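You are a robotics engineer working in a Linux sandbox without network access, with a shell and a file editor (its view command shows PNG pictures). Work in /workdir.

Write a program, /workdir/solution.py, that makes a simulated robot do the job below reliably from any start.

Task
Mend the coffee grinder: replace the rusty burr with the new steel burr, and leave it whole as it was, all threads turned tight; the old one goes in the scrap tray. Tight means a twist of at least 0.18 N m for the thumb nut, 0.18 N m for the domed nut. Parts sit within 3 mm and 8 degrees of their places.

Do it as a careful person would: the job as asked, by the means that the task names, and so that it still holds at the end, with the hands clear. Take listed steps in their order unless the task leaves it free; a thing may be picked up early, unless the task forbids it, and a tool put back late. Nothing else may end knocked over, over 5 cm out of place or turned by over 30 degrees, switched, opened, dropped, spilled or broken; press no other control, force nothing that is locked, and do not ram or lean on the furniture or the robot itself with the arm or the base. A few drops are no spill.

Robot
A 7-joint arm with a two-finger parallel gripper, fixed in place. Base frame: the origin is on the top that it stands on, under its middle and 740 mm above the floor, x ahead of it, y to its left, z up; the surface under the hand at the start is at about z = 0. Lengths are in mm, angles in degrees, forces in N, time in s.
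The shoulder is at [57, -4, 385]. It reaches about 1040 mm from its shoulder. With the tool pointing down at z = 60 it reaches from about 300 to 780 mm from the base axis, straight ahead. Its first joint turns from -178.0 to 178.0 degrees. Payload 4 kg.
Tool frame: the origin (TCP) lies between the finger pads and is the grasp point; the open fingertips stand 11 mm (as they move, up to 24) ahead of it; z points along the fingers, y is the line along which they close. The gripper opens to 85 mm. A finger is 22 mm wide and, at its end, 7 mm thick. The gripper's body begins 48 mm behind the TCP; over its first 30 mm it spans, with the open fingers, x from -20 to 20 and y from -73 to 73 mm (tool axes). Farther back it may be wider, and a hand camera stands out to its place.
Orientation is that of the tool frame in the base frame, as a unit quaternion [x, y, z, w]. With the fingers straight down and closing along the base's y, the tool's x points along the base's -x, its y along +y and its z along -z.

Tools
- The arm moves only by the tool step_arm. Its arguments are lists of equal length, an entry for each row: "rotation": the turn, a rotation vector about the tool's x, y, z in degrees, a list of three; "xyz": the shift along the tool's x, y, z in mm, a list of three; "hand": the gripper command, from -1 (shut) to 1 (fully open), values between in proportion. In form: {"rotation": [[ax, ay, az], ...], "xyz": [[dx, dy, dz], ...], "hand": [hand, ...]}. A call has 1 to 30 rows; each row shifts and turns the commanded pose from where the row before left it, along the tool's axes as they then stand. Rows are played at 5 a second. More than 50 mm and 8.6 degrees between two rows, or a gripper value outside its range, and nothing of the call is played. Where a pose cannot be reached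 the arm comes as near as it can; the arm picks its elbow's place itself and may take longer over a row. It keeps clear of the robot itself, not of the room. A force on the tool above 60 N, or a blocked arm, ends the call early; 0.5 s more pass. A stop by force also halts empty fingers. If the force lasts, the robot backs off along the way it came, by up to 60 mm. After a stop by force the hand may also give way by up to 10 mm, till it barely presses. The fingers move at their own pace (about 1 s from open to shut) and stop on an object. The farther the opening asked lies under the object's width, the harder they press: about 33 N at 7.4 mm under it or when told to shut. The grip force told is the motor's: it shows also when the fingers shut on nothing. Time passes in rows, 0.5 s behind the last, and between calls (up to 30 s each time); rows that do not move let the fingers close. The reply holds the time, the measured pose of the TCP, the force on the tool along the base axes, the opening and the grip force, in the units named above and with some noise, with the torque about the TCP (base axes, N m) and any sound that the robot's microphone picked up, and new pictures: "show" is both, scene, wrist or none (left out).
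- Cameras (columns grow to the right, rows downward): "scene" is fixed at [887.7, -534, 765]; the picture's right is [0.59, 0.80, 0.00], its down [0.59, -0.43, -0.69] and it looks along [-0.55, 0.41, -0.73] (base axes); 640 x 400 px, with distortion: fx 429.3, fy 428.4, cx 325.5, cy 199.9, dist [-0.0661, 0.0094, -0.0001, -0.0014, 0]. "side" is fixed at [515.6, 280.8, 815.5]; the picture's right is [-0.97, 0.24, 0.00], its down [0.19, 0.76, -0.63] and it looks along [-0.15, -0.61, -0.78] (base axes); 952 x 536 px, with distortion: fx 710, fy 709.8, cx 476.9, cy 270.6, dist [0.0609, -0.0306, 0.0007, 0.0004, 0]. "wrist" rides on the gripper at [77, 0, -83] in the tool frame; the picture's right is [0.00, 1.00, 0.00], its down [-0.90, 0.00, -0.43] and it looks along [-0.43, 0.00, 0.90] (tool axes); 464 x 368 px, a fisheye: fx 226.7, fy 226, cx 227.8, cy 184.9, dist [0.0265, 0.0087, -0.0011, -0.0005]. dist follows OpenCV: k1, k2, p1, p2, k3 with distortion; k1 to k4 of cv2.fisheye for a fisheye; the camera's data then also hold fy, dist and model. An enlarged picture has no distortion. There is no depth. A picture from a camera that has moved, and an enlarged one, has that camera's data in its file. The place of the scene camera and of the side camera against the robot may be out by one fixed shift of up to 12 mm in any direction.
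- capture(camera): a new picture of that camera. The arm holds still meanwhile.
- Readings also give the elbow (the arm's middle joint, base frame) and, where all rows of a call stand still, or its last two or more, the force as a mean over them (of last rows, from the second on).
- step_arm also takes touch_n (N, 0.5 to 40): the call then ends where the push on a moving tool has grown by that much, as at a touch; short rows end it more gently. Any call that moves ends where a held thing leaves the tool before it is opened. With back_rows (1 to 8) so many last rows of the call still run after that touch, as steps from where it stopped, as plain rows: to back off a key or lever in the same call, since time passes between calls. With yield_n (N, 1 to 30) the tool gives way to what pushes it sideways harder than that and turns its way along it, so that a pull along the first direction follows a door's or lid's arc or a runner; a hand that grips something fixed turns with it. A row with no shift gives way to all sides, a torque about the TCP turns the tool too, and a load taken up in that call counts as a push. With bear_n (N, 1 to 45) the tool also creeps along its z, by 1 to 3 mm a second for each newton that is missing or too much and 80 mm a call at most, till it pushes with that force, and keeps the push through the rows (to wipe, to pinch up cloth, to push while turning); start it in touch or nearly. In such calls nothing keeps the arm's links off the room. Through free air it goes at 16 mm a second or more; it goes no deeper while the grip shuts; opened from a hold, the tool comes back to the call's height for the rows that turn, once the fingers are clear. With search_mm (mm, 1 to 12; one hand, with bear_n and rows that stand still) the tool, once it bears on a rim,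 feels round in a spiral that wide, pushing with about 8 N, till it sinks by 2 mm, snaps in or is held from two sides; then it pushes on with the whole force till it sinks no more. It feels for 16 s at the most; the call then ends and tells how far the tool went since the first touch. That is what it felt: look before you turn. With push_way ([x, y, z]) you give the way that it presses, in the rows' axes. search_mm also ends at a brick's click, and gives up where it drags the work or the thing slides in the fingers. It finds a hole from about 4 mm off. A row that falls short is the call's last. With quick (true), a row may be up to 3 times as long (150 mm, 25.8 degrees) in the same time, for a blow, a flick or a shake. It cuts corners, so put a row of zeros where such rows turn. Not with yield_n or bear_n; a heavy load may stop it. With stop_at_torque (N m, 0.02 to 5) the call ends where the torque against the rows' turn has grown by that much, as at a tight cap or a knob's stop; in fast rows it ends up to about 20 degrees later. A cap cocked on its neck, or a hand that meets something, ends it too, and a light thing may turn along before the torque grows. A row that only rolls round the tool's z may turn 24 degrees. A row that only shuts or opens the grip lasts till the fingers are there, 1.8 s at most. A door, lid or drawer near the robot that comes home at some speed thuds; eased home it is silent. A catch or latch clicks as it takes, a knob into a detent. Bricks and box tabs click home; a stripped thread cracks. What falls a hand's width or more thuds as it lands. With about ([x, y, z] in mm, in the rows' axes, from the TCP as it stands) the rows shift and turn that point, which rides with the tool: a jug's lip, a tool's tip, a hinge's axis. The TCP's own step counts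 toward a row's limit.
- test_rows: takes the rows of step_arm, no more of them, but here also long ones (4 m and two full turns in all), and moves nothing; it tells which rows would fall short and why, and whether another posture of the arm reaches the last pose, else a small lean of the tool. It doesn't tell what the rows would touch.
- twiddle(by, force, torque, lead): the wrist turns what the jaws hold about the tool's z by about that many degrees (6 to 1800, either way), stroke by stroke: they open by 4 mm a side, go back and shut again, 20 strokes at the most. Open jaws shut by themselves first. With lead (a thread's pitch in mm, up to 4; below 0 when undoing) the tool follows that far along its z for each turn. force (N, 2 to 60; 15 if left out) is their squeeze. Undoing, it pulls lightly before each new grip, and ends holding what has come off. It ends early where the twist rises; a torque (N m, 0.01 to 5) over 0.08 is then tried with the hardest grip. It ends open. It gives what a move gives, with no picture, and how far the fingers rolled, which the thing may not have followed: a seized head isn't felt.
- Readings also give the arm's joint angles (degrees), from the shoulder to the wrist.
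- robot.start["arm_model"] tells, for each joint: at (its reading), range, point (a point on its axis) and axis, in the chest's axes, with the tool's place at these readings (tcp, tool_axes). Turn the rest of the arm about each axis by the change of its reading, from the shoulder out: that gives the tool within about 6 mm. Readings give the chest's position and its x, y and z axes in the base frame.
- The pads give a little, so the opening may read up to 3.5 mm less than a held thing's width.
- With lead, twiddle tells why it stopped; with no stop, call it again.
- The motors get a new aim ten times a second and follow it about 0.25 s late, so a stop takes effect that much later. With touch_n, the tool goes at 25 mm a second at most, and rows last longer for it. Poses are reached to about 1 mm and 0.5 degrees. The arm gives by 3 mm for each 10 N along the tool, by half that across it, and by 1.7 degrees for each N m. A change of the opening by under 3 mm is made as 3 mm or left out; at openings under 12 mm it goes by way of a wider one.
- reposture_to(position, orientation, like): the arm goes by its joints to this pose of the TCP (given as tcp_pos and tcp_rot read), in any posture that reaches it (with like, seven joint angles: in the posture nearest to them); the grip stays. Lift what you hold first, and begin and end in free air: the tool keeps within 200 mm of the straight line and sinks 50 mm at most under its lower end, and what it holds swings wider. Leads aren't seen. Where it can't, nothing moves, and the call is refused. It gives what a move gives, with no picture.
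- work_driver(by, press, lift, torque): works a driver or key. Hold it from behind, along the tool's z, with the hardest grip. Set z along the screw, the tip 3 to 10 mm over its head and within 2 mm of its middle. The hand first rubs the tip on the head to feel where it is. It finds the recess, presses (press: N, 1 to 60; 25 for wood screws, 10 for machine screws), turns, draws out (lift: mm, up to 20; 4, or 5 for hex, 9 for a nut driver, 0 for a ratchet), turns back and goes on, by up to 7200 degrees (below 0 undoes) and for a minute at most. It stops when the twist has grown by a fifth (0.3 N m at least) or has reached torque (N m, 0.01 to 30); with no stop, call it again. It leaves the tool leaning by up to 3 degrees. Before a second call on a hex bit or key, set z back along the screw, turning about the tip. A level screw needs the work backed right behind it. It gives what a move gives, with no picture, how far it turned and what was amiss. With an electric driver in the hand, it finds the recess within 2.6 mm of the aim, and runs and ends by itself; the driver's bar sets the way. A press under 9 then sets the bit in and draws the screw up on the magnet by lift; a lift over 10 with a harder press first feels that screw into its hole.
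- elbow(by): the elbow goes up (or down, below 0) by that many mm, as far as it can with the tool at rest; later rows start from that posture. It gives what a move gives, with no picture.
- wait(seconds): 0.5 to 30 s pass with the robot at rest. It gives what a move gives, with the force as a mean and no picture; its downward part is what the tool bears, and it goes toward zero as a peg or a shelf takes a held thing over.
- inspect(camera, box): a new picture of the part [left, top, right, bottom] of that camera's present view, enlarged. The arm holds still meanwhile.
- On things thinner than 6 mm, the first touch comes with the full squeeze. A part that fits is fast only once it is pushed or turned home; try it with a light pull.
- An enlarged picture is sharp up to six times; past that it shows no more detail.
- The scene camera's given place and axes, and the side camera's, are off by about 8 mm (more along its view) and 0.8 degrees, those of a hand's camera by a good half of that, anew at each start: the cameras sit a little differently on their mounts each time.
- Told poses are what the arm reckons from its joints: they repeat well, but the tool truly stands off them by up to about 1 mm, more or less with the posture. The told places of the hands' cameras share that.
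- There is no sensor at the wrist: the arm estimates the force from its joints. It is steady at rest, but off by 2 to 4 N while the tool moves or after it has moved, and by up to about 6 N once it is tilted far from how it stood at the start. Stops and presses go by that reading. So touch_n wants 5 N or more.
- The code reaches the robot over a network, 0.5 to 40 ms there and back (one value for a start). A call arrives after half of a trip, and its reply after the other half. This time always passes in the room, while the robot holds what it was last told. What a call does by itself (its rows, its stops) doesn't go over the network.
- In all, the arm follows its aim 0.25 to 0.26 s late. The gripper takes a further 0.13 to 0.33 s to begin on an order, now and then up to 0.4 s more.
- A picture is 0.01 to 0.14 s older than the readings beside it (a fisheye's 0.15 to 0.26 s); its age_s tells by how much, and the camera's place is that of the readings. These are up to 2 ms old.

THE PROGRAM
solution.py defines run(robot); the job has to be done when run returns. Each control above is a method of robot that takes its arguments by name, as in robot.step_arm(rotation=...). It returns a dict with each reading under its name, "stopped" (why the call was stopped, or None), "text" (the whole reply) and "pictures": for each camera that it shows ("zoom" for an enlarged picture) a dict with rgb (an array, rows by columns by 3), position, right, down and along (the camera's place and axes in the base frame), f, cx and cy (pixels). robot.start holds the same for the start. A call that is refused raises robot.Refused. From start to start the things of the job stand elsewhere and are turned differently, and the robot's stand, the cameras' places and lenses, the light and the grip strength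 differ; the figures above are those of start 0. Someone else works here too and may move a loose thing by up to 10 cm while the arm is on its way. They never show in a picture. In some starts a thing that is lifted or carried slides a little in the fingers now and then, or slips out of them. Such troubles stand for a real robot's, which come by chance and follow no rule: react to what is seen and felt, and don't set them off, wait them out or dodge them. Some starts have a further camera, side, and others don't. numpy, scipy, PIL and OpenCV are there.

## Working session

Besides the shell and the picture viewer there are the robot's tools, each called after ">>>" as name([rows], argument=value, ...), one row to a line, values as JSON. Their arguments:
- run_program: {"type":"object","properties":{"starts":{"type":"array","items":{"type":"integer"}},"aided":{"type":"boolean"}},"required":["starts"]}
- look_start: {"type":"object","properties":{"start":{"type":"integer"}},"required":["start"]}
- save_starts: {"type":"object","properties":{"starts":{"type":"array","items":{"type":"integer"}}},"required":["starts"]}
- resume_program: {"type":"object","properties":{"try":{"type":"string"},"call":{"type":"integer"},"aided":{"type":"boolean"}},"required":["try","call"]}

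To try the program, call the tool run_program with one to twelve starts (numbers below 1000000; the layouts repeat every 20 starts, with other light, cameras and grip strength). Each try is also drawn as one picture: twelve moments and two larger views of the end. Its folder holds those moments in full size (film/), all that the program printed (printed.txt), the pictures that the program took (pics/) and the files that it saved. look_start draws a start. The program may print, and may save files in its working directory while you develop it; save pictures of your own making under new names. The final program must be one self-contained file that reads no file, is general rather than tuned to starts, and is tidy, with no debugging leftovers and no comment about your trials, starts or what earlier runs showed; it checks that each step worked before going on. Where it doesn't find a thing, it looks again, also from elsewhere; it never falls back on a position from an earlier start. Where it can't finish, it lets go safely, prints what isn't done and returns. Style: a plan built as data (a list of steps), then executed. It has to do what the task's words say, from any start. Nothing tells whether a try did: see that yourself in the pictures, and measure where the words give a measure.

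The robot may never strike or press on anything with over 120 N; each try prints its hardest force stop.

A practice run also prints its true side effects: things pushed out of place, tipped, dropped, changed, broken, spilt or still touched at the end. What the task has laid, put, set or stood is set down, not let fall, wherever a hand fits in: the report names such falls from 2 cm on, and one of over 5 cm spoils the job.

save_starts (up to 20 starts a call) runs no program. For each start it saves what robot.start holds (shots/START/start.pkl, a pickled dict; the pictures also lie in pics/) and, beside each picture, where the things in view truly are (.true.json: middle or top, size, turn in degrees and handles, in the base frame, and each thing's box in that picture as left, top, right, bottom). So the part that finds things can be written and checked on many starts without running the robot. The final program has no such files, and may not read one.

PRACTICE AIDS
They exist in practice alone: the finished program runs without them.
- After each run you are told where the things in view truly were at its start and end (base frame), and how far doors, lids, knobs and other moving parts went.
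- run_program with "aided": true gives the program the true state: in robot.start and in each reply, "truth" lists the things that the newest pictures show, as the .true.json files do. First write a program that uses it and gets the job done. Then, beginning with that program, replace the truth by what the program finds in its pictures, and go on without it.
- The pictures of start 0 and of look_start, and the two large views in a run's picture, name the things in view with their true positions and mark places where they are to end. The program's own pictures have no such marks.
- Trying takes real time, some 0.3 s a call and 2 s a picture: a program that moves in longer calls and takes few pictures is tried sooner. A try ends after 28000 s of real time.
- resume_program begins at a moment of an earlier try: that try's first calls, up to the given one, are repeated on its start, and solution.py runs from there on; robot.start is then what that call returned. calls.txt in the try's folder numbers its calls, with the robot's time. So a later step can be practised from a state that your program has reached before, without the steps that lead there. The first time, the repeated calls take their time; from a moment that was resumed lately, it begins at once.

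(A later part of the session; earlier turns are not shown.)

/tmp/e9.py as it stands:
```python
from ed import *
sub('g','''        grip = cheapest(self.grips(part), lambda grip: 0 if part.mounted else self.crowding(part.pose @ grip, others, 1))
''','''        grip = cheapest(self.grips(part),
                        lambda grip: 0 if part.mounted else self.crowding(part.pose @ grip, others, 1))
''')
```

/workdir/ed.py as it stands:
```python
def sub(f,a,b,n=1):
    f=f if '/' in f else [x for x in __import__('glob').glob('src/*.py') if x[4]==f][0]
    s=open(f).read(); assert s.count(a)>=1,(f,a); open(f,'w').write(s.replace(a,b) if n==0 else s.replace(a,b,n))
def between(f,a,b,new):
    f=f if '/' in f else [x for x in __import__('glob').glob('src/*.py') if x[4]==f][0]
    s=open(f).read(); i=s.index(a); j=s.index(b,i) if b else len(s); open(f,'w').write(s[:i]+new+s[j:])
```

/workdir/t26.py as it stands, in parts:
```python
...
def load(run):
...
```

```bash
cd /workdir && ls runs | tail -20; cat dev/redrop.py; cat dev/full.py; cat build.py; cat res.py
```

```text
024_start55
024_start61
024_start71
025_start44
026_start44
027_start46
028_start16
028_start29
028_start34
028_start40
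028_start44
028_start46
028_start47
028_start55
029_start1
029_start10
029_start13
029_start2
029_start5
029_start6
_NAMES = {'domed nut': 'domed nut', 'crank': 'grinder crank', 'first thumb nut': 'thumb nut', 'second thumb nut': 'thumb nut', 'bridge': 'bridge bar', 'rusty burr': 'rusty burr', 'new burr': 'new steel burr'}
_DATA = []; _INJ = [None]
ATTEMPTS = 3
def _truth(job):
    out = {}
    for cam in ('wrist', 'scene', 'side'):
        try: r = job.arm.robot.capture(camera=cam)
        except Exception: continue
        for t in r['truth']:
            if 'centre' in t: out[(t['name'], tuple(t['centre']))] = t
    return list(out.values())
def _mine(job, part, all_=None):
    c = [t for t in (all_ or _truth(job)) if t['name'] == _NAMES[part.name]]
    if 'thumb' in part.name:
        other = [p for p in job.sight.parts if 'thumb' in p.name and p is not part][0]
        job.sight.follow(); o = getattr(other, 'true', None) if other.lost else middle(other.points())
        if o is not None: c = [t for t in c if np.linalg.norm(np.array(t['centre']) - o) > 9]
    return c[0] if c else None
def _pack(v):
    return dict(jpg=cv2.imencode('.png', v.rgb[..., ::-1].astype(np.uint8))[1], told=v.told, pose=v.pose, focal=v.focal, centre=v.centre, model=v.model, dist=v.dist)
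_rows0 = Arm.rows
def _rows(arm, steps, **o):
    job = _JOB[0]
    if _INJ[0] is None or job.held is None or apart(reduce(np.matmul, steps, arm.aim), arm.aim) < 40:
        return _rows0(arm, steps, **o)
    rng, _INJ[0] = _INJ[0], None
    k = int(rng.integers(3, 7)); steps = ([np.eye(4)] * 3 + list(steps))[:k + 9]; log('DROP row', k - 3)
    arm.aim = reduce(np.matmul, steps, arm.aim)
    arm.call('step_arm', rotation=[turn_of(s).tolist() for s in steps], xyz=[s[:3, 3].tolist() for s in steps], hand=[arm.hand if i < k else -0.25 for i in range(len(steps))])
    _rows0(arm, [np.eye(4)] * 4)
Arm.rows = _rows
def _record(job, part, kind):
    arm = job.arm; t = _mine(job, part); g = job.grinder.pose
    rec = dict(part=part.name, kind=kind, truth=t, views=[], grinder=g.copy(), state=state(job)); _DATA.append(rec)
    if t is None: return 'unseen'
    c = np.array(t['centre']); part.true = c
    if c[2] > 40:
        job.recover()
        for twist in (-100, 100, 0):
            job.look_down_on(g[:3, 3], 0, twist, 0)
            job.sight.see_grinder()
            for pts in (None, apply(g, box_points(upright_box(55, 70, 130)))):
                rec['views'].append(dict(_pack(job.sight.shoot(pts)), tool=arm.pose, opening=arm.opening))
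        rec['all'] = _truth(job); rec['grinder'] = job.grinder.pose.copy()
    return f"{np.round(apply(inv(g), c)).astype(int).tolist()} T{t['tilt']}".replace(' ', '')
def _cycle(job, part, kind, carry, rng):
    log('== drop', part.name, kind, 'call', _N[0]); _STATES[_N[0]] = state(job)
    _INJ[0] = rng
    for _ in range(2):
        try: carry(); break
        except Trouble as e:
            log('!!', e)
            if part.lost: break
            job.recover()
    _INJ[0] = None
    if not part.lost: print(part.name[:6], kind, 'no drop'); return
    job.arm.call('wait', seconds=1.5)
    where = _record(job, part, kind); t0 = job.arm.reading['time_s']
    log('== fetch', part.name, kind, where, 'call', _N[0]); _STATES[_N[0]] = state(job)
    out = []
    for attempt in range(3):
        try:
            job.recover(); job.recover_fallen(part)
            out.append(f'see{tilt_of(part.pose):.0f}')
            if part.mounted: job.lift_off(part)
            job.fetch(part); job.park(part)
            t = _mine(job, part)
            out.append(f"OK T{t and t['tilt']}"); break
        except Trouble as e:
            log('!!', repr(e), ' < '.join(f'{x.name}' for x in traceback.extract_tb(e.__traceback__)[::-1]))
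            out.append(str(e).replace('the ', '').replace(part.name, '')[:22].strip())
            if 'nowhere' in str(e) or 'get at' in str(e): break
    print(_N[0], part.name[:6], kind, where, '|'.join(out), f"{job.arm.reading['time_s'] - t0:.0f}s")
    if 'OK' not in out[-1]:
        job.give_up(); part.dead = True; t = _mine(job, part)
        if t:
            c = np.array(t['centre']); part.true = c
            if c[2] > 60: job.blocked = True
            if part.lost: job.things[f'junk{len(_DATA)}'] = Thing('junk', None, [upright_box(min(np.array(t['size']).max() / 2, 40), 0, t['foot_top_z'][1])], pose=frame(c * LEVEL))
_pick0 = Handler.pick
def _pick(job, part):
    _pick0(job, part)
    if not part.is_straight(part.hold): log('HELD', _mine(job, part), 'est', _r(middle(part.points(job.arm.pose @ part.hold)), 0), round(tilt_of(job.arm.pose @ part.hold)))
Handler.pick = _pick
_make0 = Handler.make_out
def _make(job, thing, spot):
    ok = _make0(job, thing, spot)
    if thing.name in _NAMES: log('MADE', ok, ok and (_r(middle(thing.points()), 0), round(tilt_of(thing.pose))), 'true', _mine(job, thing))
    return ok
Handler.make_out = _make
_STATES = {}
_fit1 = fit
def fit(scene, spread, reach, rounds=7):
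    return (_fit0 if sys._getframe(2).f_code.co_name == 'examine' else _fit1)(scene, spread, reach, rounds)
def run(robot):
    job = Job(Spy(robot)); _JOB[0] = job; job.blocked = False
    rng = np.random.default_rng(int(abs(robot.start['pictures']['wrist']['f']) * 1000) % 100000 + 7)
    try:
        job.attempt(Job.survey)
        for name in ('domed nut', 'crank', 'first thumb nut', 'second thumb nut', 'bridge', 'rusty burr'):
            part = job.things[name]
            _cycle(job, part, 'off', lambda: (job.scrap if 'rusty' in name else job.take_off)(part), rng)
            if job.blocked and not part.thread or part.mounted: break
        for name in ('new burr', 'bridge', 'first thumb nut', 'crank', 'domed nut'):
            part = job.things[name]
            if part.lost or part.mounted or hasattr(part, 'dead'): continue
            _cycle(job, part, 'on', lambda: (job.fetch(part), job.slide_on(part)), rng)
    except Exception:
        log(traceback.format_exc()); print(traceback.format_exc()[-150:])
    pickle.dump(_DATA, open('drops.pkl', 'wb')); pickle.dump(_STATES, open('states.pkl', 'wb')); dump()
_run = run
_Job0 = Job.__init__
def _init(self, robot):
    _Job0(self, robot); _JOB[0] = self
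Job.__init__ = _init
_STATES = {}
def _logged(f):
    def g(job, *a):
        log('==', f.__name__, *[p.name for p in a], 'call', _N[0]); _STATES[_N[0]] = state(job)
        try: return f(job, *a)
        except Exception as e:
            log('!!', repr(e), ' < '.join(f'{x.name}' for x in traceback.extract_tb(e.__traceback__)[::-1])); raise
    g.__name__ = f.__name__
    return g
PLAN[:] = [(_logged(s[0]), *s[1:]) for s in PLAN]
def run(robot):
    try: _run(Spy(robot))
    except Exception:
        log(traceback.format_exc()); print(traceback.format_exc()[-600:])
    job = _JOB[0]; _STATES[_N[0]] = state(job)
    print(_N, job.arm.reading['time_s']); pickle.dump(_STATES, open('states.pkl', 'wb')); dump()
_fit1 = fit
def fit(scene, spread, reach, rounds=7):
    return (_fit0 if sys._getframe(2).f_code.co_name == 'examine' else _fit1)(scene, spread, reach, rounds)
_exam0 = Sight.examine
def _exam(s, thing, spot, views):
    pose, share = _exam0(s, thing, spot, views)
    log('   exam', thing.name, _r(spot[:2], 0), len(views), round(share, 2), pose is not None and (_r(middle(thing.points(pose)), 0), round(tilt_of(pose))))
    return pose, share
Sight.examine = _exam
import sys,glob,pickle,numpy as np
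src=''.join(open(f).read() for f in sorted(glob.glob('/workdir/src/*.py'))).rstrip()+'\n'
if len(sys.argv)>1:
    src+='\n\n'+open('/workdir/dev/wrap.py').read()
    for f in sys.argv[1:]: src+='\n'+open(f'/workdir/dev/{f}.py').read()
open('/workdir/solution.py','w').write(src)
compile(src,'solution.py','exec')
# res.py run start statecall call devfiles...
import sys,pickle,json,subprocess
run,s,k,c=sys.argv[1:5]
S=pickle.load(open(f'runs/{run}_start{s}/states.pkl','rb'))
L=json.load(open(f'runs/{run}_start{s}/pics/000_wrist.json'))
open('dev/_state.py','w').write(f'_STATE={S[int(k)]!r}\n_LENS={L!r}\n_CALL={c}\n')
subprocess.run(['python3','build.py','_state',*sys.argv[5:]],check=True)
```

```bash
cd /workdir && cat dev/wrap.py; cat lg.sh; cat dev/rest.py; cat dev/e9.py; ls runs/029_start10 | head -20; sed -n 165,215p runs/029_start10/calls.txt | cut -c1-200
```

```text
# ---- development logging (not in the final program)
import pickle, sys, time as _time, traceback
_LOG = open('log.txt', 'w'); _N = [0, 0]; _JOB = [None]
def log(*a):
    _LOG.write(' '.join(str(x) for x in a).replace(', ', ',') + '\n'); _LOG.flush()
def _r(v, n=2): return np.round(np.asarray(v, float), n).tolist()
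def _where():
    f = sys._getframe(2); names = []
    while f:
        n = f.f_code.co_name
        if n not in ('call', 'rows', '_rows', 'fit', 'move', 'run', '<module>', '_fit', 'refine', '<listcomp>', '<genexpr>', 'inner', 'execute') and f.f_globals is globals(): names.append(n)
        f = f.f_back
    return '<'.join(names[:3])
_KNOWN = ("joints allow a turn about the tool's z of", 'mean force', 'time_s', 'tcp_pos', 'tcp_rot', 'contact_force', 'torque', 'opening', 'gripper_force', 'joint angles', 'elbow', 'chest position', 'chest axes')
class Spy:
    def __init__(s, robot, start=None):
        s._robot = robot; s.start = start or robot.start; s.Refused = robot.Refused; s.truth = s.start.get('truth')
    def __getattr__(s, name):
        def inner(**kw):
            r = getattr(s._robot, name)(**kw); _N[0] += 1
            if r.get('truth'): s.truth = r['truth']
            if name not in ('inspect', 'capture') and 'tcp_pos' in r:
                T = frame(r['tcp_pos'], Rot.from_quat(r['tcp_rot']).as_rotvec(degrees=True))
                extra = [l[:200] for l in r['text'].split('\n') if l.split(':')[0] not in _KNOWN]
                opts = {k: v for k, v in kw.items() if k not in ('rotation', 'xyz', 'hand')}
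                q = r['joint angles']
                log(_N[0], f"t={r['time_s']}", _where(), name if name != 'step_arm' else f"n={len(kw['xyz'])}", opts or '', f"p={r['tcp_pos']} h={head_of(T):.1f} l={_r(lean_of(T)[:2],1)} F={r['contact_force']} T={r['torque'][2]} o={r['opening']} q={q[2]},{q[6]}", extra or '')
            return r
        return inner
_fit0 = fit
def _fit(scene, spread, reach, rounds=7):
    x, share = _fit0(scene, spread, reach, rounds)
    items = scene(x); v = items[-1][0]; _N[1] += 1
    name = items[-1][1].__name__.replace('_shape', '')
    P = items[-1][2]; extra = ''
    j = _JOB[0]
    if j is not None and 'see_held' in _where(): extra = f"hold={_r((inv(j.arm.pose) @ P)[:3, 3])}"
    log(f"   fit#{_N[1]}", _where(), name, f"v={len(items)} q={share:.2f} x={_r([a for a, b in zip(x, spread) if b > 0.002])} at={_r(P[:3, 3])} yaw={bearing(P[:3,0]):.1f} tilt={tilt_of(P):.1f}", extra)
    im = cv2.resize(v.rgb[..., ::-1].astype(np.uint8), None, fx=1.5, fy=1.5, interpolation=cv2.INTER_CUBIC)
    for vv, shape, pose in items:
        if vv is v:
            o = Outline(shape, v, pose)
            if len(o.points):
                st, pl = o.edges(3)
                for p, g in zip(o.pixels, np.max(st * (np.abs(pl) < 1.3), axis=1) > 0.12):
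                    q = ((p + 0.5) * 1.5 - 0.5) * 16
                    cv2.circle(im, (int(q[0]), int(q[1])), 22, (0, 255, 0) if g else (0, 0, 255), -1, cv2.LINE_AA, 4)
    cv2.putText(im, f"{_N[1]} {name} {share:.2f}", (5, 28), 0, 0.9, (255, 0, 255), 2)
    _FITS[_N[1]] = cv2.imencode('.jpg', im, [cv2.IMWRITE_JPEG_QUALITY, 80])[1]
    return x, share
_FITS = {}
fit = _fit
def dump(): pickle.dump(_FITS, open('fits.pkl', 'wb'))
def state(job):
    return dict(ground=None if job.sight.ground is None else job.sight.ground[0, 0].tolist(), bare=None if job.sight.bare is None else np.packbits(job.sight.bare).tobytes(), mount=job.sight.mount.tolist(), on_tool=job.sight.on_tool.tolist(), hand=job.arm.hand, things={n: {k: (v.tolist() if isinstance(v, np.ndarray) else v) for k, v in vars(t).items() if k in ('pose', 'lost', 'seat', 'mounted', 'raised', 'place', 'hold')} for n, t in job.things.items()})

def resume(robot):
    lens = dict(_LENS, rgb=np.zeros((368, 464, 3)))
    spy = Spy(robot, dict(robot.start, arm_model={'point': [[60., 0, 0]]}, pictures={'wrist': lens})); _N[0] = _CALL
    job = Job(spy); _JOB[0] = job
    job.sight.mount = np.array(_STATE['mount']); job.sight.on_tool = np.array(_STATE['on_tool']); job.arm.hand = _STATE['hand']
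    if _STATE.get('ground'):
        job.sight.ground = level_grid(np.array(_STATE['ground']) + [400, 400, 0], 400, 4)
        job.sight.bare = np.unpackbits(np.frombuffer(_STATE['bare'], np.uint8))[:201 * 201].reshape(201, 201).astype(bool)
    for n, t in _STATE['things'].items():
        for k, v in t.items(): setattr(job.things[n], k, np.array(v) if isinstance(v, list) else v)
    return job
def true(job, *names):
    job.arm.robot.capture(camera='wrist')
    return [(t['name'][:9], t.get('centre'), t.get('yaw')) for t in job.arm.robot.truth if any(n in t['name'] for n in names)]
#!/bin/bash
# lg.sh run start 'from' 'to' [width]
sed -n "/$3/,/$4/p" runs/$1_start$2/log.txt | grep -v "rest<shoot" | sed -E 's/"?stopped in row ([0-9]+): the force on the tool changed.*/TOUCH \1/; s/<g / /; s/ v=1//; s/ tilt=0.0//; s/ q=[-0-9.]+,[-0-9.]+ ?/ /' | cut -c1-${5:-215}
def run(robot):
    job = resume(robot)
    try:
        for action, *names in PLAN[_FROM:_TO]:
            if not job.attempt(action, *(job.things[name] for name in names)):
                job.give_up(); print('gave up', action.__name__, names); break
    except Exception:
        log(traceback.format_exc()); print(traceback.format_exc()[-600:])
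    _STATES[_N[0]] = state(job)
    print(_N, job.arm.reading['time_s']); pickle.dump(_STATES, open('states.pkl', 'wb')); dump()
def run(robot):
    job = resume(robot); p = job.things['crank']
    job.arm.hand = 38 / 42.5 - 1
    try:
        print(job.arm.reading['joint angles']); job.arm.tidy_posture(); print(job.arm.reading['joint angles'], job.arm.reading['tcp_pos'])
        job.make_out(p, np.array([511., 4, 0])); job.fetch(p); job.park(p); print(tilt_of(p.pose))
    except Exception: print(traceback.format_exc()[-500:])
    dump()
calls.txt
drops.pkl
film
film.png
fits.pkl
log.txt
pics
printed.txt
solution.py
states.pkl
165 255.8 s step_arm
166 258.7 s step_arm
167 260.4 s step_arm
168 262.4 s wait
169 262.4 s capture
170 262.5 s capture
171 262.5 s capture
172 263.8 s step_arm
173 268.2 s step_arm
174 269.2 s wait
175 269.2 s inspect
176 269.3 s inspect
177 270.7 s step_arm
178 271.8 s wait
179 271.8 s capture
180 272.5 s inspect
181 276.9 s step_arm
182 278.9 s elbow
183 279.9 s wait
184 280.0 s inspect
185 285.7 s step_arm
186 286.7 s wait
187 286.8 s inspect
188 289.9 s step_arm
189 290.9 s wait
190 290.9 s inspect
191 295.1 s capture
192 295.1 s capture
193 295.1 s capture
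194 311.6 s step_arm
195 312.6 s step_arm
196 313.6 s wait
197 313.6 s inspect
198 315.7 s step_arm
199 316.7 s wait
200 316.7 s inspect
201 317.8 s step_arm
202 319.7 s step_arm
203 320.7 s wait
204 320.7 s inspect
205 321.6 s step_arm
206 322.4 s step_arm
207 323.1 s step_arm
208 324.9 s step_arm
209 325.8 s step_arm
210 327.6 s step_arm
211 329.1 s step_arm
212 330.9 s elbow
213 332.8 s step_arm
214 335.1 s step_arm
215 337.2 s step_arm
```

```bash
cd /workdir && grep -n "!!\|^==" runs/029_start10/log.txt | cut -c1-260 | head -40; grep -E "^(18[0-9]|19[0-9]|2[0-6][0-9]) " runs/029_start10/log.txt | grep -v "rest<shoot" | cut -c1-260
```

```text
39:== drop domed nut off call 60
148:!! the domed nut slipped out of the fingers
150:== fetch domed nut off [98,12,19]T0 call 171
188:!! Trouble('the robot refused a move: it found no way there; nothing moved') call < tidy_posture < travel < park < _cycle
190:!! Trouble('the robot refused a move: it found no way there; nothing moved') call < tidy_posture < travel < park < _cycle
192:!! Trouble('the robot refused a move: it found no way there; nothing moved') call < tidy_posture < travel < park < _cycle
197:== drop crank off call 221
201:!! the domed nut slipped out of the fingers
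230:== drop new burr on call 251
257:!! the new burr slipped out of the fingers
259:== fetch new burr on [215,73,30]T0 call 277
279:!! Trouble('the fingers did not close on the new burr') close_on < lift_off < _cycle
301:!! Trouble('the fingers did not close on the new burr') close_on < lift_off < _cycle
320:!! Trouble('the fingers did not close on the new burr') close_on < lift_off < _cycle
323:== drop crank on call 340
346:!! the crank slipped out of the fingers
348:== fetch crank on [-125,108,26]T16 call 362
181 t=276.9 go<travel<look_down_on n=13  p=[120.4,-345.4,212.9] h=-180.0 l=[0.2,0.3] F=[-1.4,-1.1,-0.4] T=-0.08 o=38.1 q=66.9,-53.3 
182 t=278.9 tidy_posture<travel<look_down_on elbow {'by': 200} p=[121.2,-345.3,213.3] h=-179.8 l=[0.2,0.3] F=[-2.2,0.0,-1.4] T=0.05 o=38.1 q=29.0,-81.1 ['out of reach,approached as far as the arm can: row 1']
185 t=285.7 go<travel<look_down_on n=26  p=[120.6,-344.8,213.2] h=19.9 l=[0.1,0.2] F=[-1.4,-0.6,-1.3] T=-0.13 o=38.1 q=-25.7,82.3 
188 t=289.9 go<travel<look_down_on n=13  p=[121.0,-345.1,213.1] h=-80.0 l=[-0.1,-0.2] F=[-0.9,-2.3,-1.7] T=0.01 o=38.1 q=2.9,2.8 
194 t=311.6 go<travel<pick n=21  p=[105.3,-331.1,217.2] h=134.8 l=[-9.0,-12.4] F=[-0.4,-0.7,-0.1] T=0.02 o=38.1 q=27.2,-88.2 
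195 t=312.6 grip<pick<_pick n=2  p=[105.3,-331.3,217.2] h=134.8 l=[-8.9,-12.4] F=[-0.5,-0.4,-0.5] T=0.0 o=38.1 q=27.2,-88.2 
198 t=315.7 go<pick<_pick n=4  p=[105.7,-334.7,73.3] h=134.8 l=[-7.9,-13.4] F=[-0.2,0.3,-0.9] T=0.01 o=38.1 q=-38.6,-61.1 
201 t=317.8 go<pick<_pick n=1  p=[111.7,-335.8,62.7] h=135.1 l=[-6.7,-10.0] F=[-1.1,0.0,-1.8] T=-0.06 o=38.1 q=-36.7,-62.0 
202 t=319.7 reach_down<pick<_pick n=6 {'touch_n': 9} p=[115.0,-339.4,37.0] h=134.9 l=[-7.2,-10.2] F=[-1.8,0.0,1.3] T=0.03 o=38.1 q=-38.8,-67.3 
205 t=321.6 go<settle<pick n=1  p=[113.8,-338.2,39.3] h=135.2 l=[-7.6,-5.5] F=[-12.2,5.2,4.1] T=0.17 o=38.1 q=-37.9,-69.7 
206 t=322.4 go<settle<pick n=1  p=[120.6,-337.9,40.1] h=135.6 l=[-7.1,-4.1] F=[-8.8,6.3,8.1] T=0.26 o=38.1 q=-37.8,-69.1 
207 t=323.1 go<settle<pick n=1  p=[118.0,-338.9,37.9] h=135.6 l=[-7.3,-3.8] F=[-8.4,6.7,2.7] T=0.24 o=38.1 q=-37.4,-69.3 
208 t=324.9 grip<close_on<pick n=2  p=[118.2,-339.1,36.7] h=135.5 l=[-6.7,-3.4] F=[-6.9,5.5,7.0] T=0.23 o=25.5 q=-36.9,-68.3 
209 t=325.8 go<pick<_pick n=2  p=[118.1,-335.2,77.5] h=135.1 l=[-5.7,-2.1] F=[-0.6,-0.6,-1.7] T=0.07 o=25.5 q=-36.0,-54.4 
210 t=327.6 go<rise<park n=6  p=[118.8,-336.3,219.2] h=135.1 l=[-5.6,-2.2] F=[-1.1,-1.3,-1.7] T=0.13 o=25.5 q=-62.6,-11.9 
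211 t=329.1 go<travel<park n=3  p=[81.7,-296.9,218.3] h=135.5 l=[-5.5,-5.3] F=[-0.6,0.4,-2.1] T=-0.07 o=25.5 q=-69.8,-4.2 
212 t=330.9 tidy_posture<travel<park elbow {'by': 200} p=[81.9,-297.3,218.3] h=135.5 l=[-5.4,-5.2] F=[-0.4,-1.0,-0.9] T=0.03 o=25.5 q=-45.0,23.1 ['out of reach,approached as far as the arm can: row 1']
213 t=332.8 go<travel<park n=5  p=[31.8,-185.9,228.3] h=135.7 l=[15.6,4.2] F=[-1.9,-1.2,-0.2] T=-0.11 o=25.5 q=-45.2,22.3 
214 t=335.1 go<travel<park n=7  p=[-0.6,-92.3,277.0] h=165.5 l=[35.6,9.7] F=[-3.3,-0.9,-1.0] T=-0.37 o=25.5 q=-52.2,49.7 
215 t=337.2 go<travel<park n=5  p=[-40.0,-38.6,340.9] h=-176.0 l=[52.8,18.8] F=[-1.9,-0.4,-1.4] T=-0.36 o=25.5 q=-54.5,63.0 
216 t=343.5 go<travel<park n=4  p=[-70.7,-32.4,396.3] h=-171.1 l=[61.4,29.1] F=[-4.1,-0.2,-1.5] T=-0.55 o=25.5 q=-6.8,84.6 ["out of reach,approached as far as the arm can: row 4 (row 4: the arm would meet the robot's body; short by 15.0 mm and 3.0 degrees)"]
217 t=352.2 go<travel<park n=19  p=[88.5,-285.7,219.1] h=-179.7 l=[-0.1,-7.7] F=[-1.5,0.3,-1.1] T=0.1 o=25.5 q=-32.7,84.5 
218 t=353.2 go<hands_clear<attempt n=2  p=[93.8,-312.1,273.5] h=-179.5 l=[0.0,-7.7] F=[-1.8,-0.2,-1.8] T=0.05 o=25.5 q=-42.3,82.6 
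222 t=355.8 go<travel<reach_mounted n=10  p=[201.5,-405.9,218.8] h=-134.8 l=[0.1,0.3] F=[-0.5,-1.2,-1.7] T=0.07 o=31.6 q=-46.6,83.9 ['heard: thud,thud']
223 t=357.6 go<travel<reach_mounted n=4  p=[200.7,-405.3,218.4] h=-134.8 l=[0.1,0.3] F=[-2.1,-0.4,-1.9] T=-0.05 o=21.8 q=-46.6,83.8 ['heard: thud,thud,thud,thud']
224 t=359.1 grip<recover<_cycle n=2  p=[200.7,-405.3,218.4] h=-134.8 l=[0.1,0.3] F=[-2.1,-0.3,-1.8] T=-0.05 o=38.4 q=-46.6,83.8 
225 t=359.8 go<travel<reach_mounted n=1  p=[201.8,-406.2,214.0] h=-134.7 l=[-0.2,-0.1] F=[-1.5,-1.3,-0.3] T=0.11 o=38.4 q=-46.3,83.5 
226 t=370.2 tidy_posture<travel<reach_mounted reposture_to {'position': [366.74263346206544,-531.2610287362816,293.8285236117202],'orientation': [-0.35967743178250183,0.8611038494447931,-0.3110137048749084,0.18000772460560133],'like': [-101.1,38.9,-46.3,104.9,
227 t=372.9 tidy_posture<travel<reach_mounted reposture_to {'position': [201.52223097587185,-405.9292299886053,213.7671137041771],'orientation': [-0.3852445218710511,0.9228139894546089,-0.0009996174668601124,3.6617797078103077e-07],'like': [-101.1,38.9,-46.3,1
228 t=373.8 grip<reach_mounted<lift_off n=2  p=[201.5,-406.1,213.7] h=-134.5 l=[-0.3,-0.1] F=[-0.5,0.2,-0.7] T=0.04 o=38.4 q=-43.7,-94.5 
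231 t=375.7 go<reach_mounted<lift_off n=1  p=[211.2,-406.9,183.7] h=-139.3 l=[0.3,0.1] F=[-1.8,-0.4,-0.9] T=-0.06 o=38.4 q=-40.4,-101.7 
234 t=378.7 reach_down<reach_mounted<lift_off n=7 {'touch_n': 9} p=[211.7,-407.5,152.3] h=-139.3 l=[0.2,0.1] F=[-0.2,-1.1,-0.4] T=-0.07 o=38.4 q=-36.9,-103.6 
237 t=381.7 grip<close_on<lift_off n=2  p=[211.7,-407.5,152.3] h=-139.3 l=[0.2,0.1] F=[-0.3,-0.6,-0.2] T=-0.08 o=22.1 q=-36.9,-103.5 
238 t=384.6 lift_off<take_off<<lambda> n=12 {'touch_n': 12} p=[211.5,-407.9,197.0] h=-139.3 l=[0.2,0.1] F=[-1.4,-0.7,-1.4] T=0.16 o=22.1 q=-41.1,-100.2 
239 t=385.3 go<rise<park n=1  p=[211.2,-407.9,209.9] h=-139.3 l=[0.2,0.1] F=[-0.1,-0.6,-1.8] T=-0.03 o=22.1 q=-41.8,-99.1 
240 t=394.5 go<travel<park n=8  p=[214.8,-564.2,212.3] h=-94.1 l=[15.9,-1.2] F=[-0.8,0.0,-0.8] T=0.04 o=22.1 q=-49.5,-35.1 
243 t=397.0 go<set_down<park n=3  p=[213.2,-564.9,82.7] h=-94.3 l=[15.7,-1.2] F=[-1.2,-0.8,-1.5] T=-0.12 o=22.1 q=-48.1,-36.5 
246 t=399.2 go<set_down<park n=2  p=[214.8,-552.3,55.6] h=-94.2 l=[14.2,-1.1] F=[-0.7,-0.8,-1.3] T=-0.04 o=22.1 q=-46.7,-39.4 
247 t=402.7 set_down<park<take_off n=23 {'touch_n': 6} p=[215.0,-552.7,38.1] h=-94.2 l=[14.3,-1.0] F=[-1.6,0.7,0.4] T=-0.07 o=22.1 q=-45.8,-39.0 ["stopped in row 15: the force on the tool changed by as much as was asked; the commanded pose now lies on the row'
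248 t=404.0 grip<let_go<set_down n=2  p=[215.0,-552.7,38.1] h=-94.2 l=[14.3,-1.0] F=[-1.7,0.5,0.3] T=-0.06 o=38.4 q=-45.8,-39.0 
249 t=405.4 go<set_down<park n=4  p=[214.8,-563.9,82.4] h=-94.2 l=[14.3,-1.0] F=[-1.6,-1.1,-0.8] T=-0.09 o=38.4 q=-46.1,-37.2 
252 t=408.9 go<rise<travel n=5  p=[214.2,-563.6,207.2] h=-94.3 l=[14.2,-1.1] F=[-1.3,0.1,-0.7] T=-0.1 o=38.4 q=-49.9,-36.7 
253 t=411.6 go<travel<pick n=10  p=[1.5,-266.6,204.0] h=-105.0 l=[0.0,0.2] F=[-1.5,-0.8,-0.8] T=-0.14 o=38.4 q=-58.3,-47.8 
254 t=412.5 grip<pick<_pick n=2  p=[1.6,-266.8,203.9] h=-105.0 l=[0.2,0.3] F=[-1.5,-0.8,-0.8] T=-0.13 o=38.4 q=-58.3,-47.8 
257 t=414.8 go<pick<_pick n=3  p=[4.3,-268.5,102.6] h=-105.0 l=[-0.2,-0.1] F=[-1.5,-1.6,-0.5] T=0.02 o=38.4 q=-26.6,-77.7 
260 t=416.9 go<pick<_pick n=1  p=[3.3,-267.6,86.8] h=-105.1 l=[-0.0,-0.2] F=[-0.7,-0.3,-0.5] T=-0.03 o=38.4 q=-20.0,-87.1 
261 t=418.6 reach_down<pick<_pick n=6 {'touch_n': 9} p=[4.0,-269.8,58.9] h=-105.0 l=[-0.0,-0.2] F=[-0.6,-0.2,-0.4] T=0.03 o=38.4 q=-21.1,-107.8 
264 t=420.6 go<settle<pick n=1  p=[3.4,-268.0,57.9] h=-105.1 l=[-0.0,-0.2] F=[-1.4,-0.4,0.4] T=0.07 o=38.4 q=-21.6,-108.8 
265 t=421.3 go<settle<pick n=1  p=[4.0,-268.7,59.1] h=-105.1 l=[-0.1,-0.1] F=[-0.9,0.5,-1.3] T=-0.08 o=38.4 q=-21.5,-108.4 
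266 t=422.0 go<settle<pick n=1  p=[3.5,-267.9,59.0] h=-105.1 l=[-0.0,-0.2] F=[-1.1,-0.5,-0.8] T=-0.03 o=38.4 q=-21.5,-108.4 
267 t=422.8 go<settle<pick n=1  p=[3.5,-267.9,59.0] h=-105.1 l=[-0.0,-0.2] F=[-1.1,-0.4,-0.8] T=-0.03 o=38.4 q=-21.5,-108.4 
268 t=423.5 go<settle<pick n=1  p=[2.7,-268.7,59.0] h=-104.5 l=[0.3,0.2] F=[-0.5,0.7,-1.6] T=0.09 o=38.4 q=-20.1,-106.2 
269 t=425.0 grip<close_on<pick n=2  p=[3.1,-269.1,59.1] h=-104.6 l=[0.3,0.2] F=[-2.5,0.4,0.3] T=0.2 o=20.7 q=-20.1,-106.1 
```

```bash
cd /workdir && grep -n "!!\|^==" runs/029_start13/log.txt | cut -c1-200 | tail -12; awk '$1>=459 && $1<=520' runs/029_start13/log.txt | grep -E "^[0-9]+ t=" | grep -v "rest<shoot" | cut -c1-420
```

```text
868:== drop new burr on call 1063
904:!! the new burr slipped out of the fingers
906:== fetch new burr on [-91,-68,30]T0 call 1113
921:!! Trouble('the fingers met something on their way down') reach_down < reach_mounted < lift_off < _cycle
933:!! Trouble('the fingers met something on their way down') reach_down < reach_mounted < lift_off < _cycle
945:!! Trouble('the fingers met something on their way down') reach_down < reach_mounted < lift_off < _cycle
948:== drop first thumb nut on call 1154
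985:!! the first thumb nut slipped out of the fingers
997:== fetch first thumb nut on [8,27,86]T29 call 1230
1042:== drop domed nut on call 1281
1067:!! the domed nut slipped out of the fingers
1069:== fetch domed nut on [-46,-119,19]T0 call 1305
459 t=791.4 grip<recover<_cycle n=2  p=[285.0,47.6,211.4] h=-17.5 l=[-0.6,12.6] F=[0.3,0.7,-0.2] T=0.06 o=38.2 q=-34.9,-45.1 
460 t=792.9 go<travel<look_down_on n=4  p=[379.0,-47.4,203.6] h=-8.3 l=[0.4,0.1] F=[-2.1,1.0,0.5] T=0.09 o=38.2 q=-34.1,-24.3 
464 t=795.5 go<travel<look_down_on n=4  p=[288.6,0.7,289.8] h=-0.3 l=[-0.1,-0.3] F=[1.6,-2.0,0.5] T=0.0 o=38.2 q=-47.1,1.2 
469 t=824.4 go<travel<look_down_on n=17  p=[309.1,-131.8,205.0] h=-127.9 l=[0.3,-0.0] F=[0.4,1.6,-0.5] T=0.07 o=38.2 q=-12.5,-107.4 
472 t=831.3 go<travel<look_down_on n=26  p=[309.0,-131.5,204.5] h=71.9 l=[0.2,0.1] F=[-1.0,0.4,0.4] T=0.03 o=38.2 q=-69.2,45.2 
473 t=833.5 tidy_posture<travel<look_down_on elbow {'by': 200} p=[309.0,-131.5,204.3] h=72.0 l=[0.2,0.1] F=[-0.9,1.7,-1.0] T=0.01 o=38.2 q=-27.0,81.7 ['out of reach,approached as far as the arm can: row 1']
476 t=837.8 go<travel<look_down_on n=13  p=[309.2,-131.4,204.4] h=-28.2 l=[0.1,0.1] F=[-1.7,0.6,-0.5] T=0.02 o=38.2 q=0.5,0.5 
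482 t=858.9 go<travel<pick n=17  p=[236.5,-139.4,212.5] h=54.4 l=[28.7,-41.8] F=[1.5,-0.9,1.9] T=0.19 o=38.2 q=-64.8,120.5 
483 t=861.5 tidy_posture<travel<pick elbow {'by': 200} p=[236.1,-138.4,212.3] h=54.3 l=[28.6,-41.9] F=[0.6,-1.1,1.0] T=0.3 o=38.2 q=-34.2,172.0 ['out of reach,approached as far as the arm can: row 1']
484 t=862.5 grip<pick<_pick n=2  p=[236.2,-138.5,212.3] h=54.3 l=[28.6,-41.9] F=[0.6,-1.1,1.1] T=0.3 o=38.2 q=-34.3,171.9 
487 t=865.2 go<pick<_pick n=4  p=[236.3,-136.5,67.6] h=55.5 l=[26.6,-44.7] F=[1.2,-0.4,1.7] T=0.31 o=38.2 q=-34.4,163.3 
490 t=867.3 go<pick<_pick n=1  p=[248.7,-130.4,63.7] h=54.7 l=[27.9,-42.2] F=[0.9,0.0,2.5] T=0.21 o=38.2 q=-35.4,153.8 
491 t=869.0 reach_down<pick<_pick n=6 {'touch_n': 9} p=[265.9,-118.4,45.8] h=54.7 l=[27.9,-42.2] F=[1.3,-0.5,0.6] T=0.22 o=38.2 q=-34.8,153.5 
494 t=871.0 go<settle<pick n=1  p=[264.9,-119.3,46.7] h=54.5 l=[27.7,-41.8] F=[0.9,-0.2,-0.7] T=0.14 o=38.2 q=-34.8,153.2 
495 t=871.7 go<settle<pick n=1  p=[266.1,-118.5,46.8] h=54.5 l=[27.7,-41.8] F=[1.0,-0.9,-0.6] T=0.16 o=38.2 q=-34.8,153.2 
496 t=872.5 go<settle<pick n=1  p=[265.0,-119.0,46.8] h=54.5 l=[27.6,-41.8] F=[0.9,-1.3,-0.3] T=0.24 o=38.2 q=-34.8,153.2 
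497 t=873.2 go<settle<pick n=1  p=[265.0,-119.1,46.8] h=54.5 l=[27.7,-41.8] F=[0.9,-1.2,-0.3] T=0.23 o=38.2 q=-34.8,153.2 
498 t=874.0 go<settle<pick n=1  p=[265.7,-117.7,46.3] h=54.5 l=[27.7,-41.8] F=[1.4,-2.1,-0.6] T=0.3 o=38.2 q=-34.7,153.2 
499 t=876.0 grip<close_on<pick n=2  p=[265.7,-117.8,46.4] h=54.8 l=[27.3,-42.0] F=[1.5,-1.9,-0.3] T=0.32 o=23.8 q=-34.8,153.5 
500 t=877.1 go<pick<_pick n=2  p=[236.0,-137.1,75.6] h=54.7 l=[27.3,-42.0] F=[0.2,1.2,-2.1] T=-0.05 o=23.8 q=-36.1,152.9 
504 t=879.0 go<rise<park n=6  p=[237.1,-136.6,221.9] h=54.8 l=[27.3,-41.8] F=[1.2,0.4,0.3] T=0.05 o=23.8 q=-56.5,143.0 
505 t=882.7 go<travel<park n=30  p=[251.6,-122.8,221.4] h=43.3 l=[21.2,-37.5] F=[1.1,-0.8,1.0] T=0.25 o=23.8 q=-63.2,121.0 ['out of reach,approached as far as the arm can: row 3 (row 3: joint 4 at its end (1 is at the shoulder); short by 4.0 mm and 3.0 degrees)']
506 t=883.4 go<rise<recover n=1  p=[252.2,-123.1,231.7] h=41.2 l=[23.5,-32.8] F=[-0.9,-1.4,0.4] T=0.05 o=23.8 q=-63.1,115.8 
507 t=884.2 go<rise<park n=1  p=[252.5,-123.2,239.2] h=41.2 l=[23.3,-32.7] F=[0.7,0.3,-0.7] T=-0.01 o=23.8 q=-64.8,115.6 
508 t=887.6 go<travel<park n=27  p=[264.2,-110.1,238.0] h=31.4 l=[18.1,-29.0] F=[-0.1,-0.8,-0.1] T=0.16 o=23.8 q=-71.5,93.0 ['out of reach,approached as far as the arm can: row 3 (row 3: joint 4 at its end (1 is at the shoulder); short by 8.0 mm and 5.0 degrees)']
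509 t=888.3 go<rise<recover n=1  p=[263.9,-110.1,246.7] h=30.1 l=[19.4,-26.1] F=[1.3,0.7,-0.4] T=0.02 o=23.8 q=-71.9,90.3 
510 t=889.1 go<rise<park n=1  p=[263.8,-109.9,252.4] h=30.0 l=[19.2,-26.0] F=[-0.8,0.1,-1.4] T=-0.03 o=23.8 q=-73.6,90.4 
511 t=893.6 go<travel<park n=25  p=[285.1,-83.8,249.1] h=11.7 l=[8.7,-19.2] F=[-0.2,-0.5,-1.5] T=0.09 o=23.8 q=-90.2,21.2 ['out of reach,approached as far as the arm can: row 5 (row 5: joint 4 at its end (1 is at the shoulder); short by 10.0 mm and 5.0 degrees)']
512 t=894.3 go<rise<park n=1  p=[284.4,-83.7,257.7] h=11.3 l=[9.9,-15.7] F=[-2.2,-0.4,-1.5] T=-0.06 o=23.8 q=-91.2,20.8 
513 t=896.7 go<rise<travel n=1  p=[284.5,-83.8,260.6] h=11.2 l=[9.9,-15.8] F=[-1.3,-0.1,-1.9] T=-0.02 o=23.8 q=-92.6,20.9 
514 t=902.0 go<travel<park n=21  p=[307.6,104.4,221.8] h=-84.7 l=[-49.0,12.9] F=[0.0,2.9,-4.1] T=0.26 o=23.8 q=-21.2,-157.9 
517 t=904.7 go<set_down<park n=4  p=[308.5,103.5,77.0] h=-84.8 l=[-48.9,12.8] F=[-0.5,2.3,-3.7] T=0.13 o=23.8 q=-10.1,-160.2 
520 t=906.8 go<set_down<park n=2  p=[299.4,70.4,65.9] h=-84.8 l=[-46.7,13.3] F=[0.6,3.3,-4.9] T=0.16 o=23.8 q=-5.5,-158.3 
```

```bash
cd /workdir && cat src/f_sight.py; python3 -c "
import pickle
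s=pickle.load(open('shots/13/start.pkl','rb')); print(s['arm_model']); print(s['joint angles'], s['chest position'], s['chest axes'])"
```

```text
# ---------------------------------------------------------------- seeing

FAIR_FIT, GOOD_FIT = 0.42, 0.5      # shares of an outline that lie on edges
CELL = 4.0                          # the width of a cell in the map of the felt
PLATE_CORNERS = list(product((-52, 52), (-48, 48), [69 - FELT_Z]))


def peaks(score, grid, count, least, spacing):
    """The places of the highest scores on a grid, the highest first."""
    spots = []
    while len(spots) < count and score.max() > least:
        spots.append(grid[np.unravel_index(score.argmax(), score.shape)] * LEVEL)
        score = score * (np.linalg.norm((grid - spots[-1])[..., :2], axis=-1) > spacing)
    return spots


def blue_spots(views):
    """Places that look like the grinder's blue bowl."""
    grid = level_grid(85 * UP, 900, 6)
    blue = sum(ramp(tones(view.sample(view.project(grid)))["blue"], 0.1, 0.28) * view.shows(grid) for view in views)
    return peaks(cv2.GaussianBlur(blue, (0, 0), 5) - cv2.GaussianBlur(blue, (0, 0), 12), grid, 3, 0.01, 120)


def odd_spots(view, centre):
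    """Places round a centre where something small and unknown stands out from the ground."""
    grid = level_grid(centre * LEVEL + 24 * UP, 300, 2)
    image = view.sample(view.project(grid))
    ground = cv2.medianBlur(image.astype(np.uint8), 35)
    odd = ramp(np.linalg.norm(image - ground, axis=-1) / (ground.mean(axis=-1) + 40.0), 0.15, 0.5)
    free = cv2.erode((view.shows(grid) & (gap_to(grid, view.blocks) > 0)).astype(np.uint8), np.ones((5, 5)))
    odd = (odd * free).astype(np.float32)
    score = cv2.GaussianBlur(odd, (0, 0), 4) - 1.5 * cv2.GaussianBlur(odd, (0, 0), 18)
    return peaks(score * np.exp(-np.sum((grid - centre)[..., :2] ** 2, axis=-1) / 300 ** 2), grid, 8, 0.03, 30)


def may_be_at(thing, pose, views):
    """Whether there is room for the thing in this pose, and the colour there suits it."""
    centre = middle(thing.points(pose))
    inner = centre + 0.6 * (thing.points(pose) - centre)
    redness = np.median([tones(view.sample(view.project(inner)))["red"] for view in views])
    return thing.redness[0] < redness < thing.redness[1] and gap_to(centre, views[0].blocks) > -3


class Sight:
    """Finds the things with the hand's camera and keeps their poses up to date."""

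    def __init__(self, arm, things):
        self.arm, self.things, self.grinder = arm, things, things["grinder"]
        self.parts = [thing for thing in things.values() if isinstance(thing, Part)]
        self.lens = View(arm.robot.start["pictures"]["wrist"])
        self.on_tool = inv(arm.pose) @ self.lens.told
        self.mount = np.eye(4)
        self.ground = self.bare = None

    @property
    def felt_z(self):
        return self.grinder.pose[2, 3] + FELT_Z

    def shoot(self, points=None):
        """A picture, enlarged about these points if there are any."""
        self.arm.rest()
        if points is None:
            return View(self.arm.robot.capture(camera="wrist")["pictures"]["wrist"], self.mount)
        self.lens.pose = self.arm.pose @ self.on_tool @ self.mount
        size = np.array(self.lens.rgb.shape[1::-1])
        pixels = np.clip(self.lens.project(points), 0, size)
        half = int(np.clip(np.ptp(pixels, axis=0).max() / 2 + 8, 39, 125))
        centre = np.clip((pixels.min(axis=0) + pixels.max(axis=0)) // 2, half, size - half).astype(int)
        box = [*(centre - half).tolist(), *(centre + half).tolist()]
        return View(self.arm.robot.inspect(camera="wrist", box=box)["pictures"]["zoom"], self.mount)

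    def follow(self):
        """Carries the parts along with the grinder or the hand."""
        for part in self.parts:
            if part.hold is not None:
                part.pose = self.arm.pose @ part.hold
            elif part.mounted and self.grinder.pose is not None:
                part.pose = self.grinder.pose @ part.seat @ frame(part.raised * UP)

    def solids(self, *but):
        self.follow()
        return [solid for thing in self.things.values() if thing not in but for solid in thing.solids()]

    def masked(self, view, *but):
        """The view, told what else stands in its way."""
        view = copy(view)
        view.blocks = self.solids(*but) + [(self.arm.pose, box) for box in gripper_boxes(self.arm.opening)]
        return view

    def calibrate(self, with_grinder=False):
        """Finds how the camera really sits, from the open finger pads and, once it is known, the grinder."""
        self.arm.rest()
        tool, first = self.arm.pose, self.mount
        pads = self.shoot(apply(tool, box_points(((-11, -55, -30), (11, 55, 14)))))
        views = [self.masked(self.shoot(self.grinder.points()), self.grinder)] if with_grinder else []

        def grinder_at(x):
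            return self.grinder.pose @ frame(x[6:9], x[9] * UP)

        def scene(x):
            for view in [pads, *views]:
                view.pose = view.told @ first @ frame(x[:3], x[3:6])
            return [(pads, open_pads_shape, tool)] + [(view, grinder_shape, grinder_at(x)) for view in views]

        spread, reach = ([1.5] * 3 + [0.6] * 3 + [2, 2, 2, 1], 12) if with_grinder else ([5] * 3 + [0.6] * 3, 44)
        x, share = fit(scene, spread, reach, rounds=9)
        if share < 0.65:
            return False
        self.mount = first @ frame(x[:3], x[3:6])
        if with_grinder:
            self.grinder.pose = grinder_at(x)
        return True

    def see_grinder(self, view=None, reach=7):
        view = self.masked(view or self.shoot(self.grinder.points()), self.grinder)
        pose, share = refine([view], grinder_shape, self.grinder.pose, (3, 3, 0.5, 0, 0, 2), reach)
        if share > GOOD_FIT:
            self.grinder.pose = pose
            self.follow()
        return share > GOOD_FIT

    def see(self, thing, earlier=None, reach=8):
        """Measures a loose thing near where it should be; `earlier` gathers the views of one approach."""
        views = [] if earlier is None else earlier
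        views.append(self.masked(self.shoot(thing.points()), thing))
        tilt = 2.0 * (tilt_of(thing.pose) > 1)
        spread = (3, 3, 1.0 + tilt, tilt, tilt, tilt if thing.is_round else 3)
        pose, share = refine(views[-1:], thing.shape, thing.pose, spread, reach)
        if share > FAIR_FIT:
            both, joint_share = refine(views, thing.shape, pose, spread, 2)
            thing.pose = both if joint_share > 0.8 * share else pose
        return share > FAIR_FIT

    def see_held(self, part):
        """Measures how the part sits in the fingers now."""
        view = self.masked(self.shoot(part.points(self.arm.pose @ part.hold)), part)
        spread = (0.1, 0.2, 4, 0, 0, 0) if part.thread else (1.0, 0.2, 4, 0, 2, 0 if part.is_round else 0.3)
        pose, share = refine([view], part.shape, part.pose, spread, 9, head_of(self.arm.pose))
        if share > 0.3:
            part.hold = inv(self.arm.pose) @ pose
        return share > 0.3

    def resting(self, thing, rest, yaw=0.0):
        """A thing on the board with its middle over the origin, turned by `rest` and then by the yaw."""
        pose = frame(turn=yaw * UP) @ frame(turn=rest)
        points = thing.points(pose)
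        return shifted(pose, [*-middle(points)[:2], self.felt_z - points[:, 2].min()])

    def ways_to_lie(self, thing, rest, spots):
        stands_straight = rest[0] == 0 and rest[1] % 180 == 0
        yaws = range(0, max(thing.symmetry, 1) if stands_straight else 360, 15 if thing.is_round else 6)
        return [shifted(pose, spot) for pose in [self.resting(thing, rest, yaw) for yaw in yaws] for spot in spots]

    def outline_spots(self, view, thing, centre):
        """Places round a centre where a thing's outline shows, for one way of lying after another."""
        cells, masked = level_grid(centre * LEVEL, 240, 80).reshape(-1, 3), self.masked(view, thing)
        for rest in thing.rests:
            spots = []
            for pose in search([view], thing.shape, self.ways_to_lie(thing, rest, cells), 40, 4)[:200]:
                spot = middle(thing.points(pose)) * LEVEL
                if masked.shows(thing.points(pose)).mean() > 0.7 and all(np.linalg.norm(spot - s) > 20 for s in spots):
                    spots.append(spot)
            yield from spots[:4]

    def scan(self, thing, centre):
        """The spots all round a place at which a loose thing may lie, as seen from here; the likeliest first.

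        A spot's z is the height of its ground over the felt: a nut can also lie on the grinder's top plate.
        """
        view, shares = self.shoot(), []
        if thing.is_round:
            spots = odd_spots(self.masked(view, thing), centre)
            spots += list(apply(self.grinder.pose, PLATE_CORNERS)) if thing.thread else []
        else:
            spots = self.outline_spots(view, thing, centre)
        for spot in chain([centre * LEVEL] if thing.lost else [], spots):
            pose, share = self.examine(thing, spot, [self.close_up(thing, spot)])
            if share > FAIR_FIT + 0.2 * (spot[2] > 0):
                shares.append((share, middle(thing.points(pose)) * LEVEL + spot * UP))
            if share > 0.75:
                break
        return [spot for _, spot in sorted(shares, key=lambda item: -item[0])]

    def close_up(self, thing, spot):
        half = np.ptp(thing.hull, axis=0).max() / 2 + 20
        return self.masked(self.shoot(spot + box_points(upright_box(half, FELT_Z, FELT_Z + 25))), thing)

    def examine(self, thing, spot, views):
        """The pose near a spot that explains most edges, and its share; askew only if that fits clearly better."""
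        whole, fits = [copy(view) for view in views], [(0.0, None, 0.0)]
        for view in whole:
            view.blocks = []
        spots = [spot + z * UP for z in ((0,) if len(views) == 1 else (-9, 0, 4))]
        for rank, rest in enumerate(thing.rests):
            starts = search(whole, thing.shape, self.ways_to_lie(thing, rest, spots), 30 / len(views) ** 0.7, 1.5)
            for start, tilt in product(starts[:2], (0, 6)):
                pose, share = refine(views, thing.shape, start, (3, 3, 4, tilt, tilt, 5), 4 if thing.is_round else 8)
                outlines, share = [Outline(thing.shape, view, pose) for view in views], share - 0.08 * (tilt > 0)
                if max(outline.in_sight for outline in outlines) > 0.6 and may_be_at(thing, pose, views):
                    fits.append(((share - 0.4) * sum(len(o.points) for o in outlines) * 0.95 ** rank, pose, share))
        return max(fits, key=lambda item: item[0])[1:]

    def scan_grinder(self, centre):
        """Looks for the grinder round a place; of its two like-looking turns it keeps the one nearer the last."""
        view, last = self.shoot(), self.grinder.pose
        turns = [frame(centre, yaw * UP) for yaw in range(0, 180, 5)]
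        for pose in search([view], grinder_shape, turns, 120, 4)[:3]:
            if last is not None and pose[:3, 0] @ last[:3, 0] < 0:
                pose = turned(pose, 180 * UP)
            self.grinder.pose = pose
            if self.see_grinder(reach=10) and self.see_grinder():
                return True
        self.grinder.pose = last
        return False

    def see_mounted(self, part, least=0.25):
        """How a part stands against its seat, as a pose in the seat's frame; None if it doesn't show there."""
        seat = self.grinder.pose @ part.seat
        view = self.masked(self.shoot(part.points(seat @ frame(part.raised * UP))), part)
        spread = (0.1, 0.6, 4, 0, 0, 0) if part.thread else (0.7, 0.7, 1.5, 0, 0, 0 if part.is_round else 4)
        pose, share = refine([view], part.shape, seat @ frame(part.raised * UP), spread, 5,
                             bearing(view.eye - seat[:3, 3]))
        return inv(seat) @ pose if share > least else None

    def map_felt(self):
        """Takes a picture, and notes which of the places that it shows are bare felt."""
        view = self.masked(self.shoot())
        if self.ground is None:
            self.ground = level_grid(self.grinder.pose[:3, 3] + FELT_Z * UP, 400, CELL)
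            self.bare = np.zeros(self.ground.shape[:2], bool)
        pixels = view.project(self.ground)
        shown = view.shows(self.ground) & (np.linalg.norm(pixels - view.centre, axis=-1) < 0.9 * view.focal[0])
        near = shown & (np.linalg.norm(self.ground - self.grinder.pose[:3, 3], axis=-1) < 145)
        if near.sum() > 150:
            colour = view.sample(pixels, cv2.GaussianBlur(view.rgb, (0, 0), 1.2))
            felt = np.median(colour[near], axis=0)
            hue, light = np.linalg.norm(unit(colour) - unit(felt), axis=-1), colour.sum(axis=-1) / felt.sum()
            self.bare[shown] = ((hue < 0.07) & (light > 0.55) & (light < 1.6))[shown]
            patches = label(self.bare)[0]
            self.bare &= patches == np.bincount(patches[self.bare], minlength=1).argmax()

    def cells(self, points):
        """The rows and columns of the map of the felt under these points."""
        index = np.clip(np.round((points - self.ground[0, 0]) / CELL).astype(int), 0, len(self.ground) - 1)
        return index[..., 1], index[..., 0]


{'at': [-9.16, 14.15, 26.91, 89.52, -6.5, 77.94, -143.27], 'range': [[-175.0, 175.0], [-126.0, 126.0], [-175.0, 175.0], [2.0, 145.0], [-175.0, 175.0], [-117.0, 117.0], [-175.0, 175.0]], 'point': [[60.0, 0.0, -128.3], [59.1, -5.3, 0.0], [108.9, -19.8, 204.0], [163.3, -22.8, 407.3], [330.3, -139.6, 362.9], [413.4, -201.4, 340.7], [413.4, -201.1, 173.2]], 'axis': [[0.0, 0.0, 1.0], [0.1592, 0.9872, 0.0], [-0.2413, 0.0389, -0.9697], [0.5753, 0.8104, -0.1106], [-0.7835, 0.5849, 0.2098], [0.5982, 0.8014, 0.0], [0.0007, -0.0005, 1.0]], 'slides': [False, False, False, False, False, False, False], 'tcp': [413.3, -201.1, 31.2], 'tool_axes': [[-1.0, 0.0002, 0.0007], [0.0002, 1.0, 0.0005], [-0.0007, 0.0005, -1.0]]}
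[-9.2, 14.1, 26.9, 89.5, -6.5, 77.9, -143.3] [0.1, 0.1, 384.8] [[1.0, -0.0002, 0.0], [0.0002, 1.0, 0.0], [0.0, 0.0, 1.0]]
```

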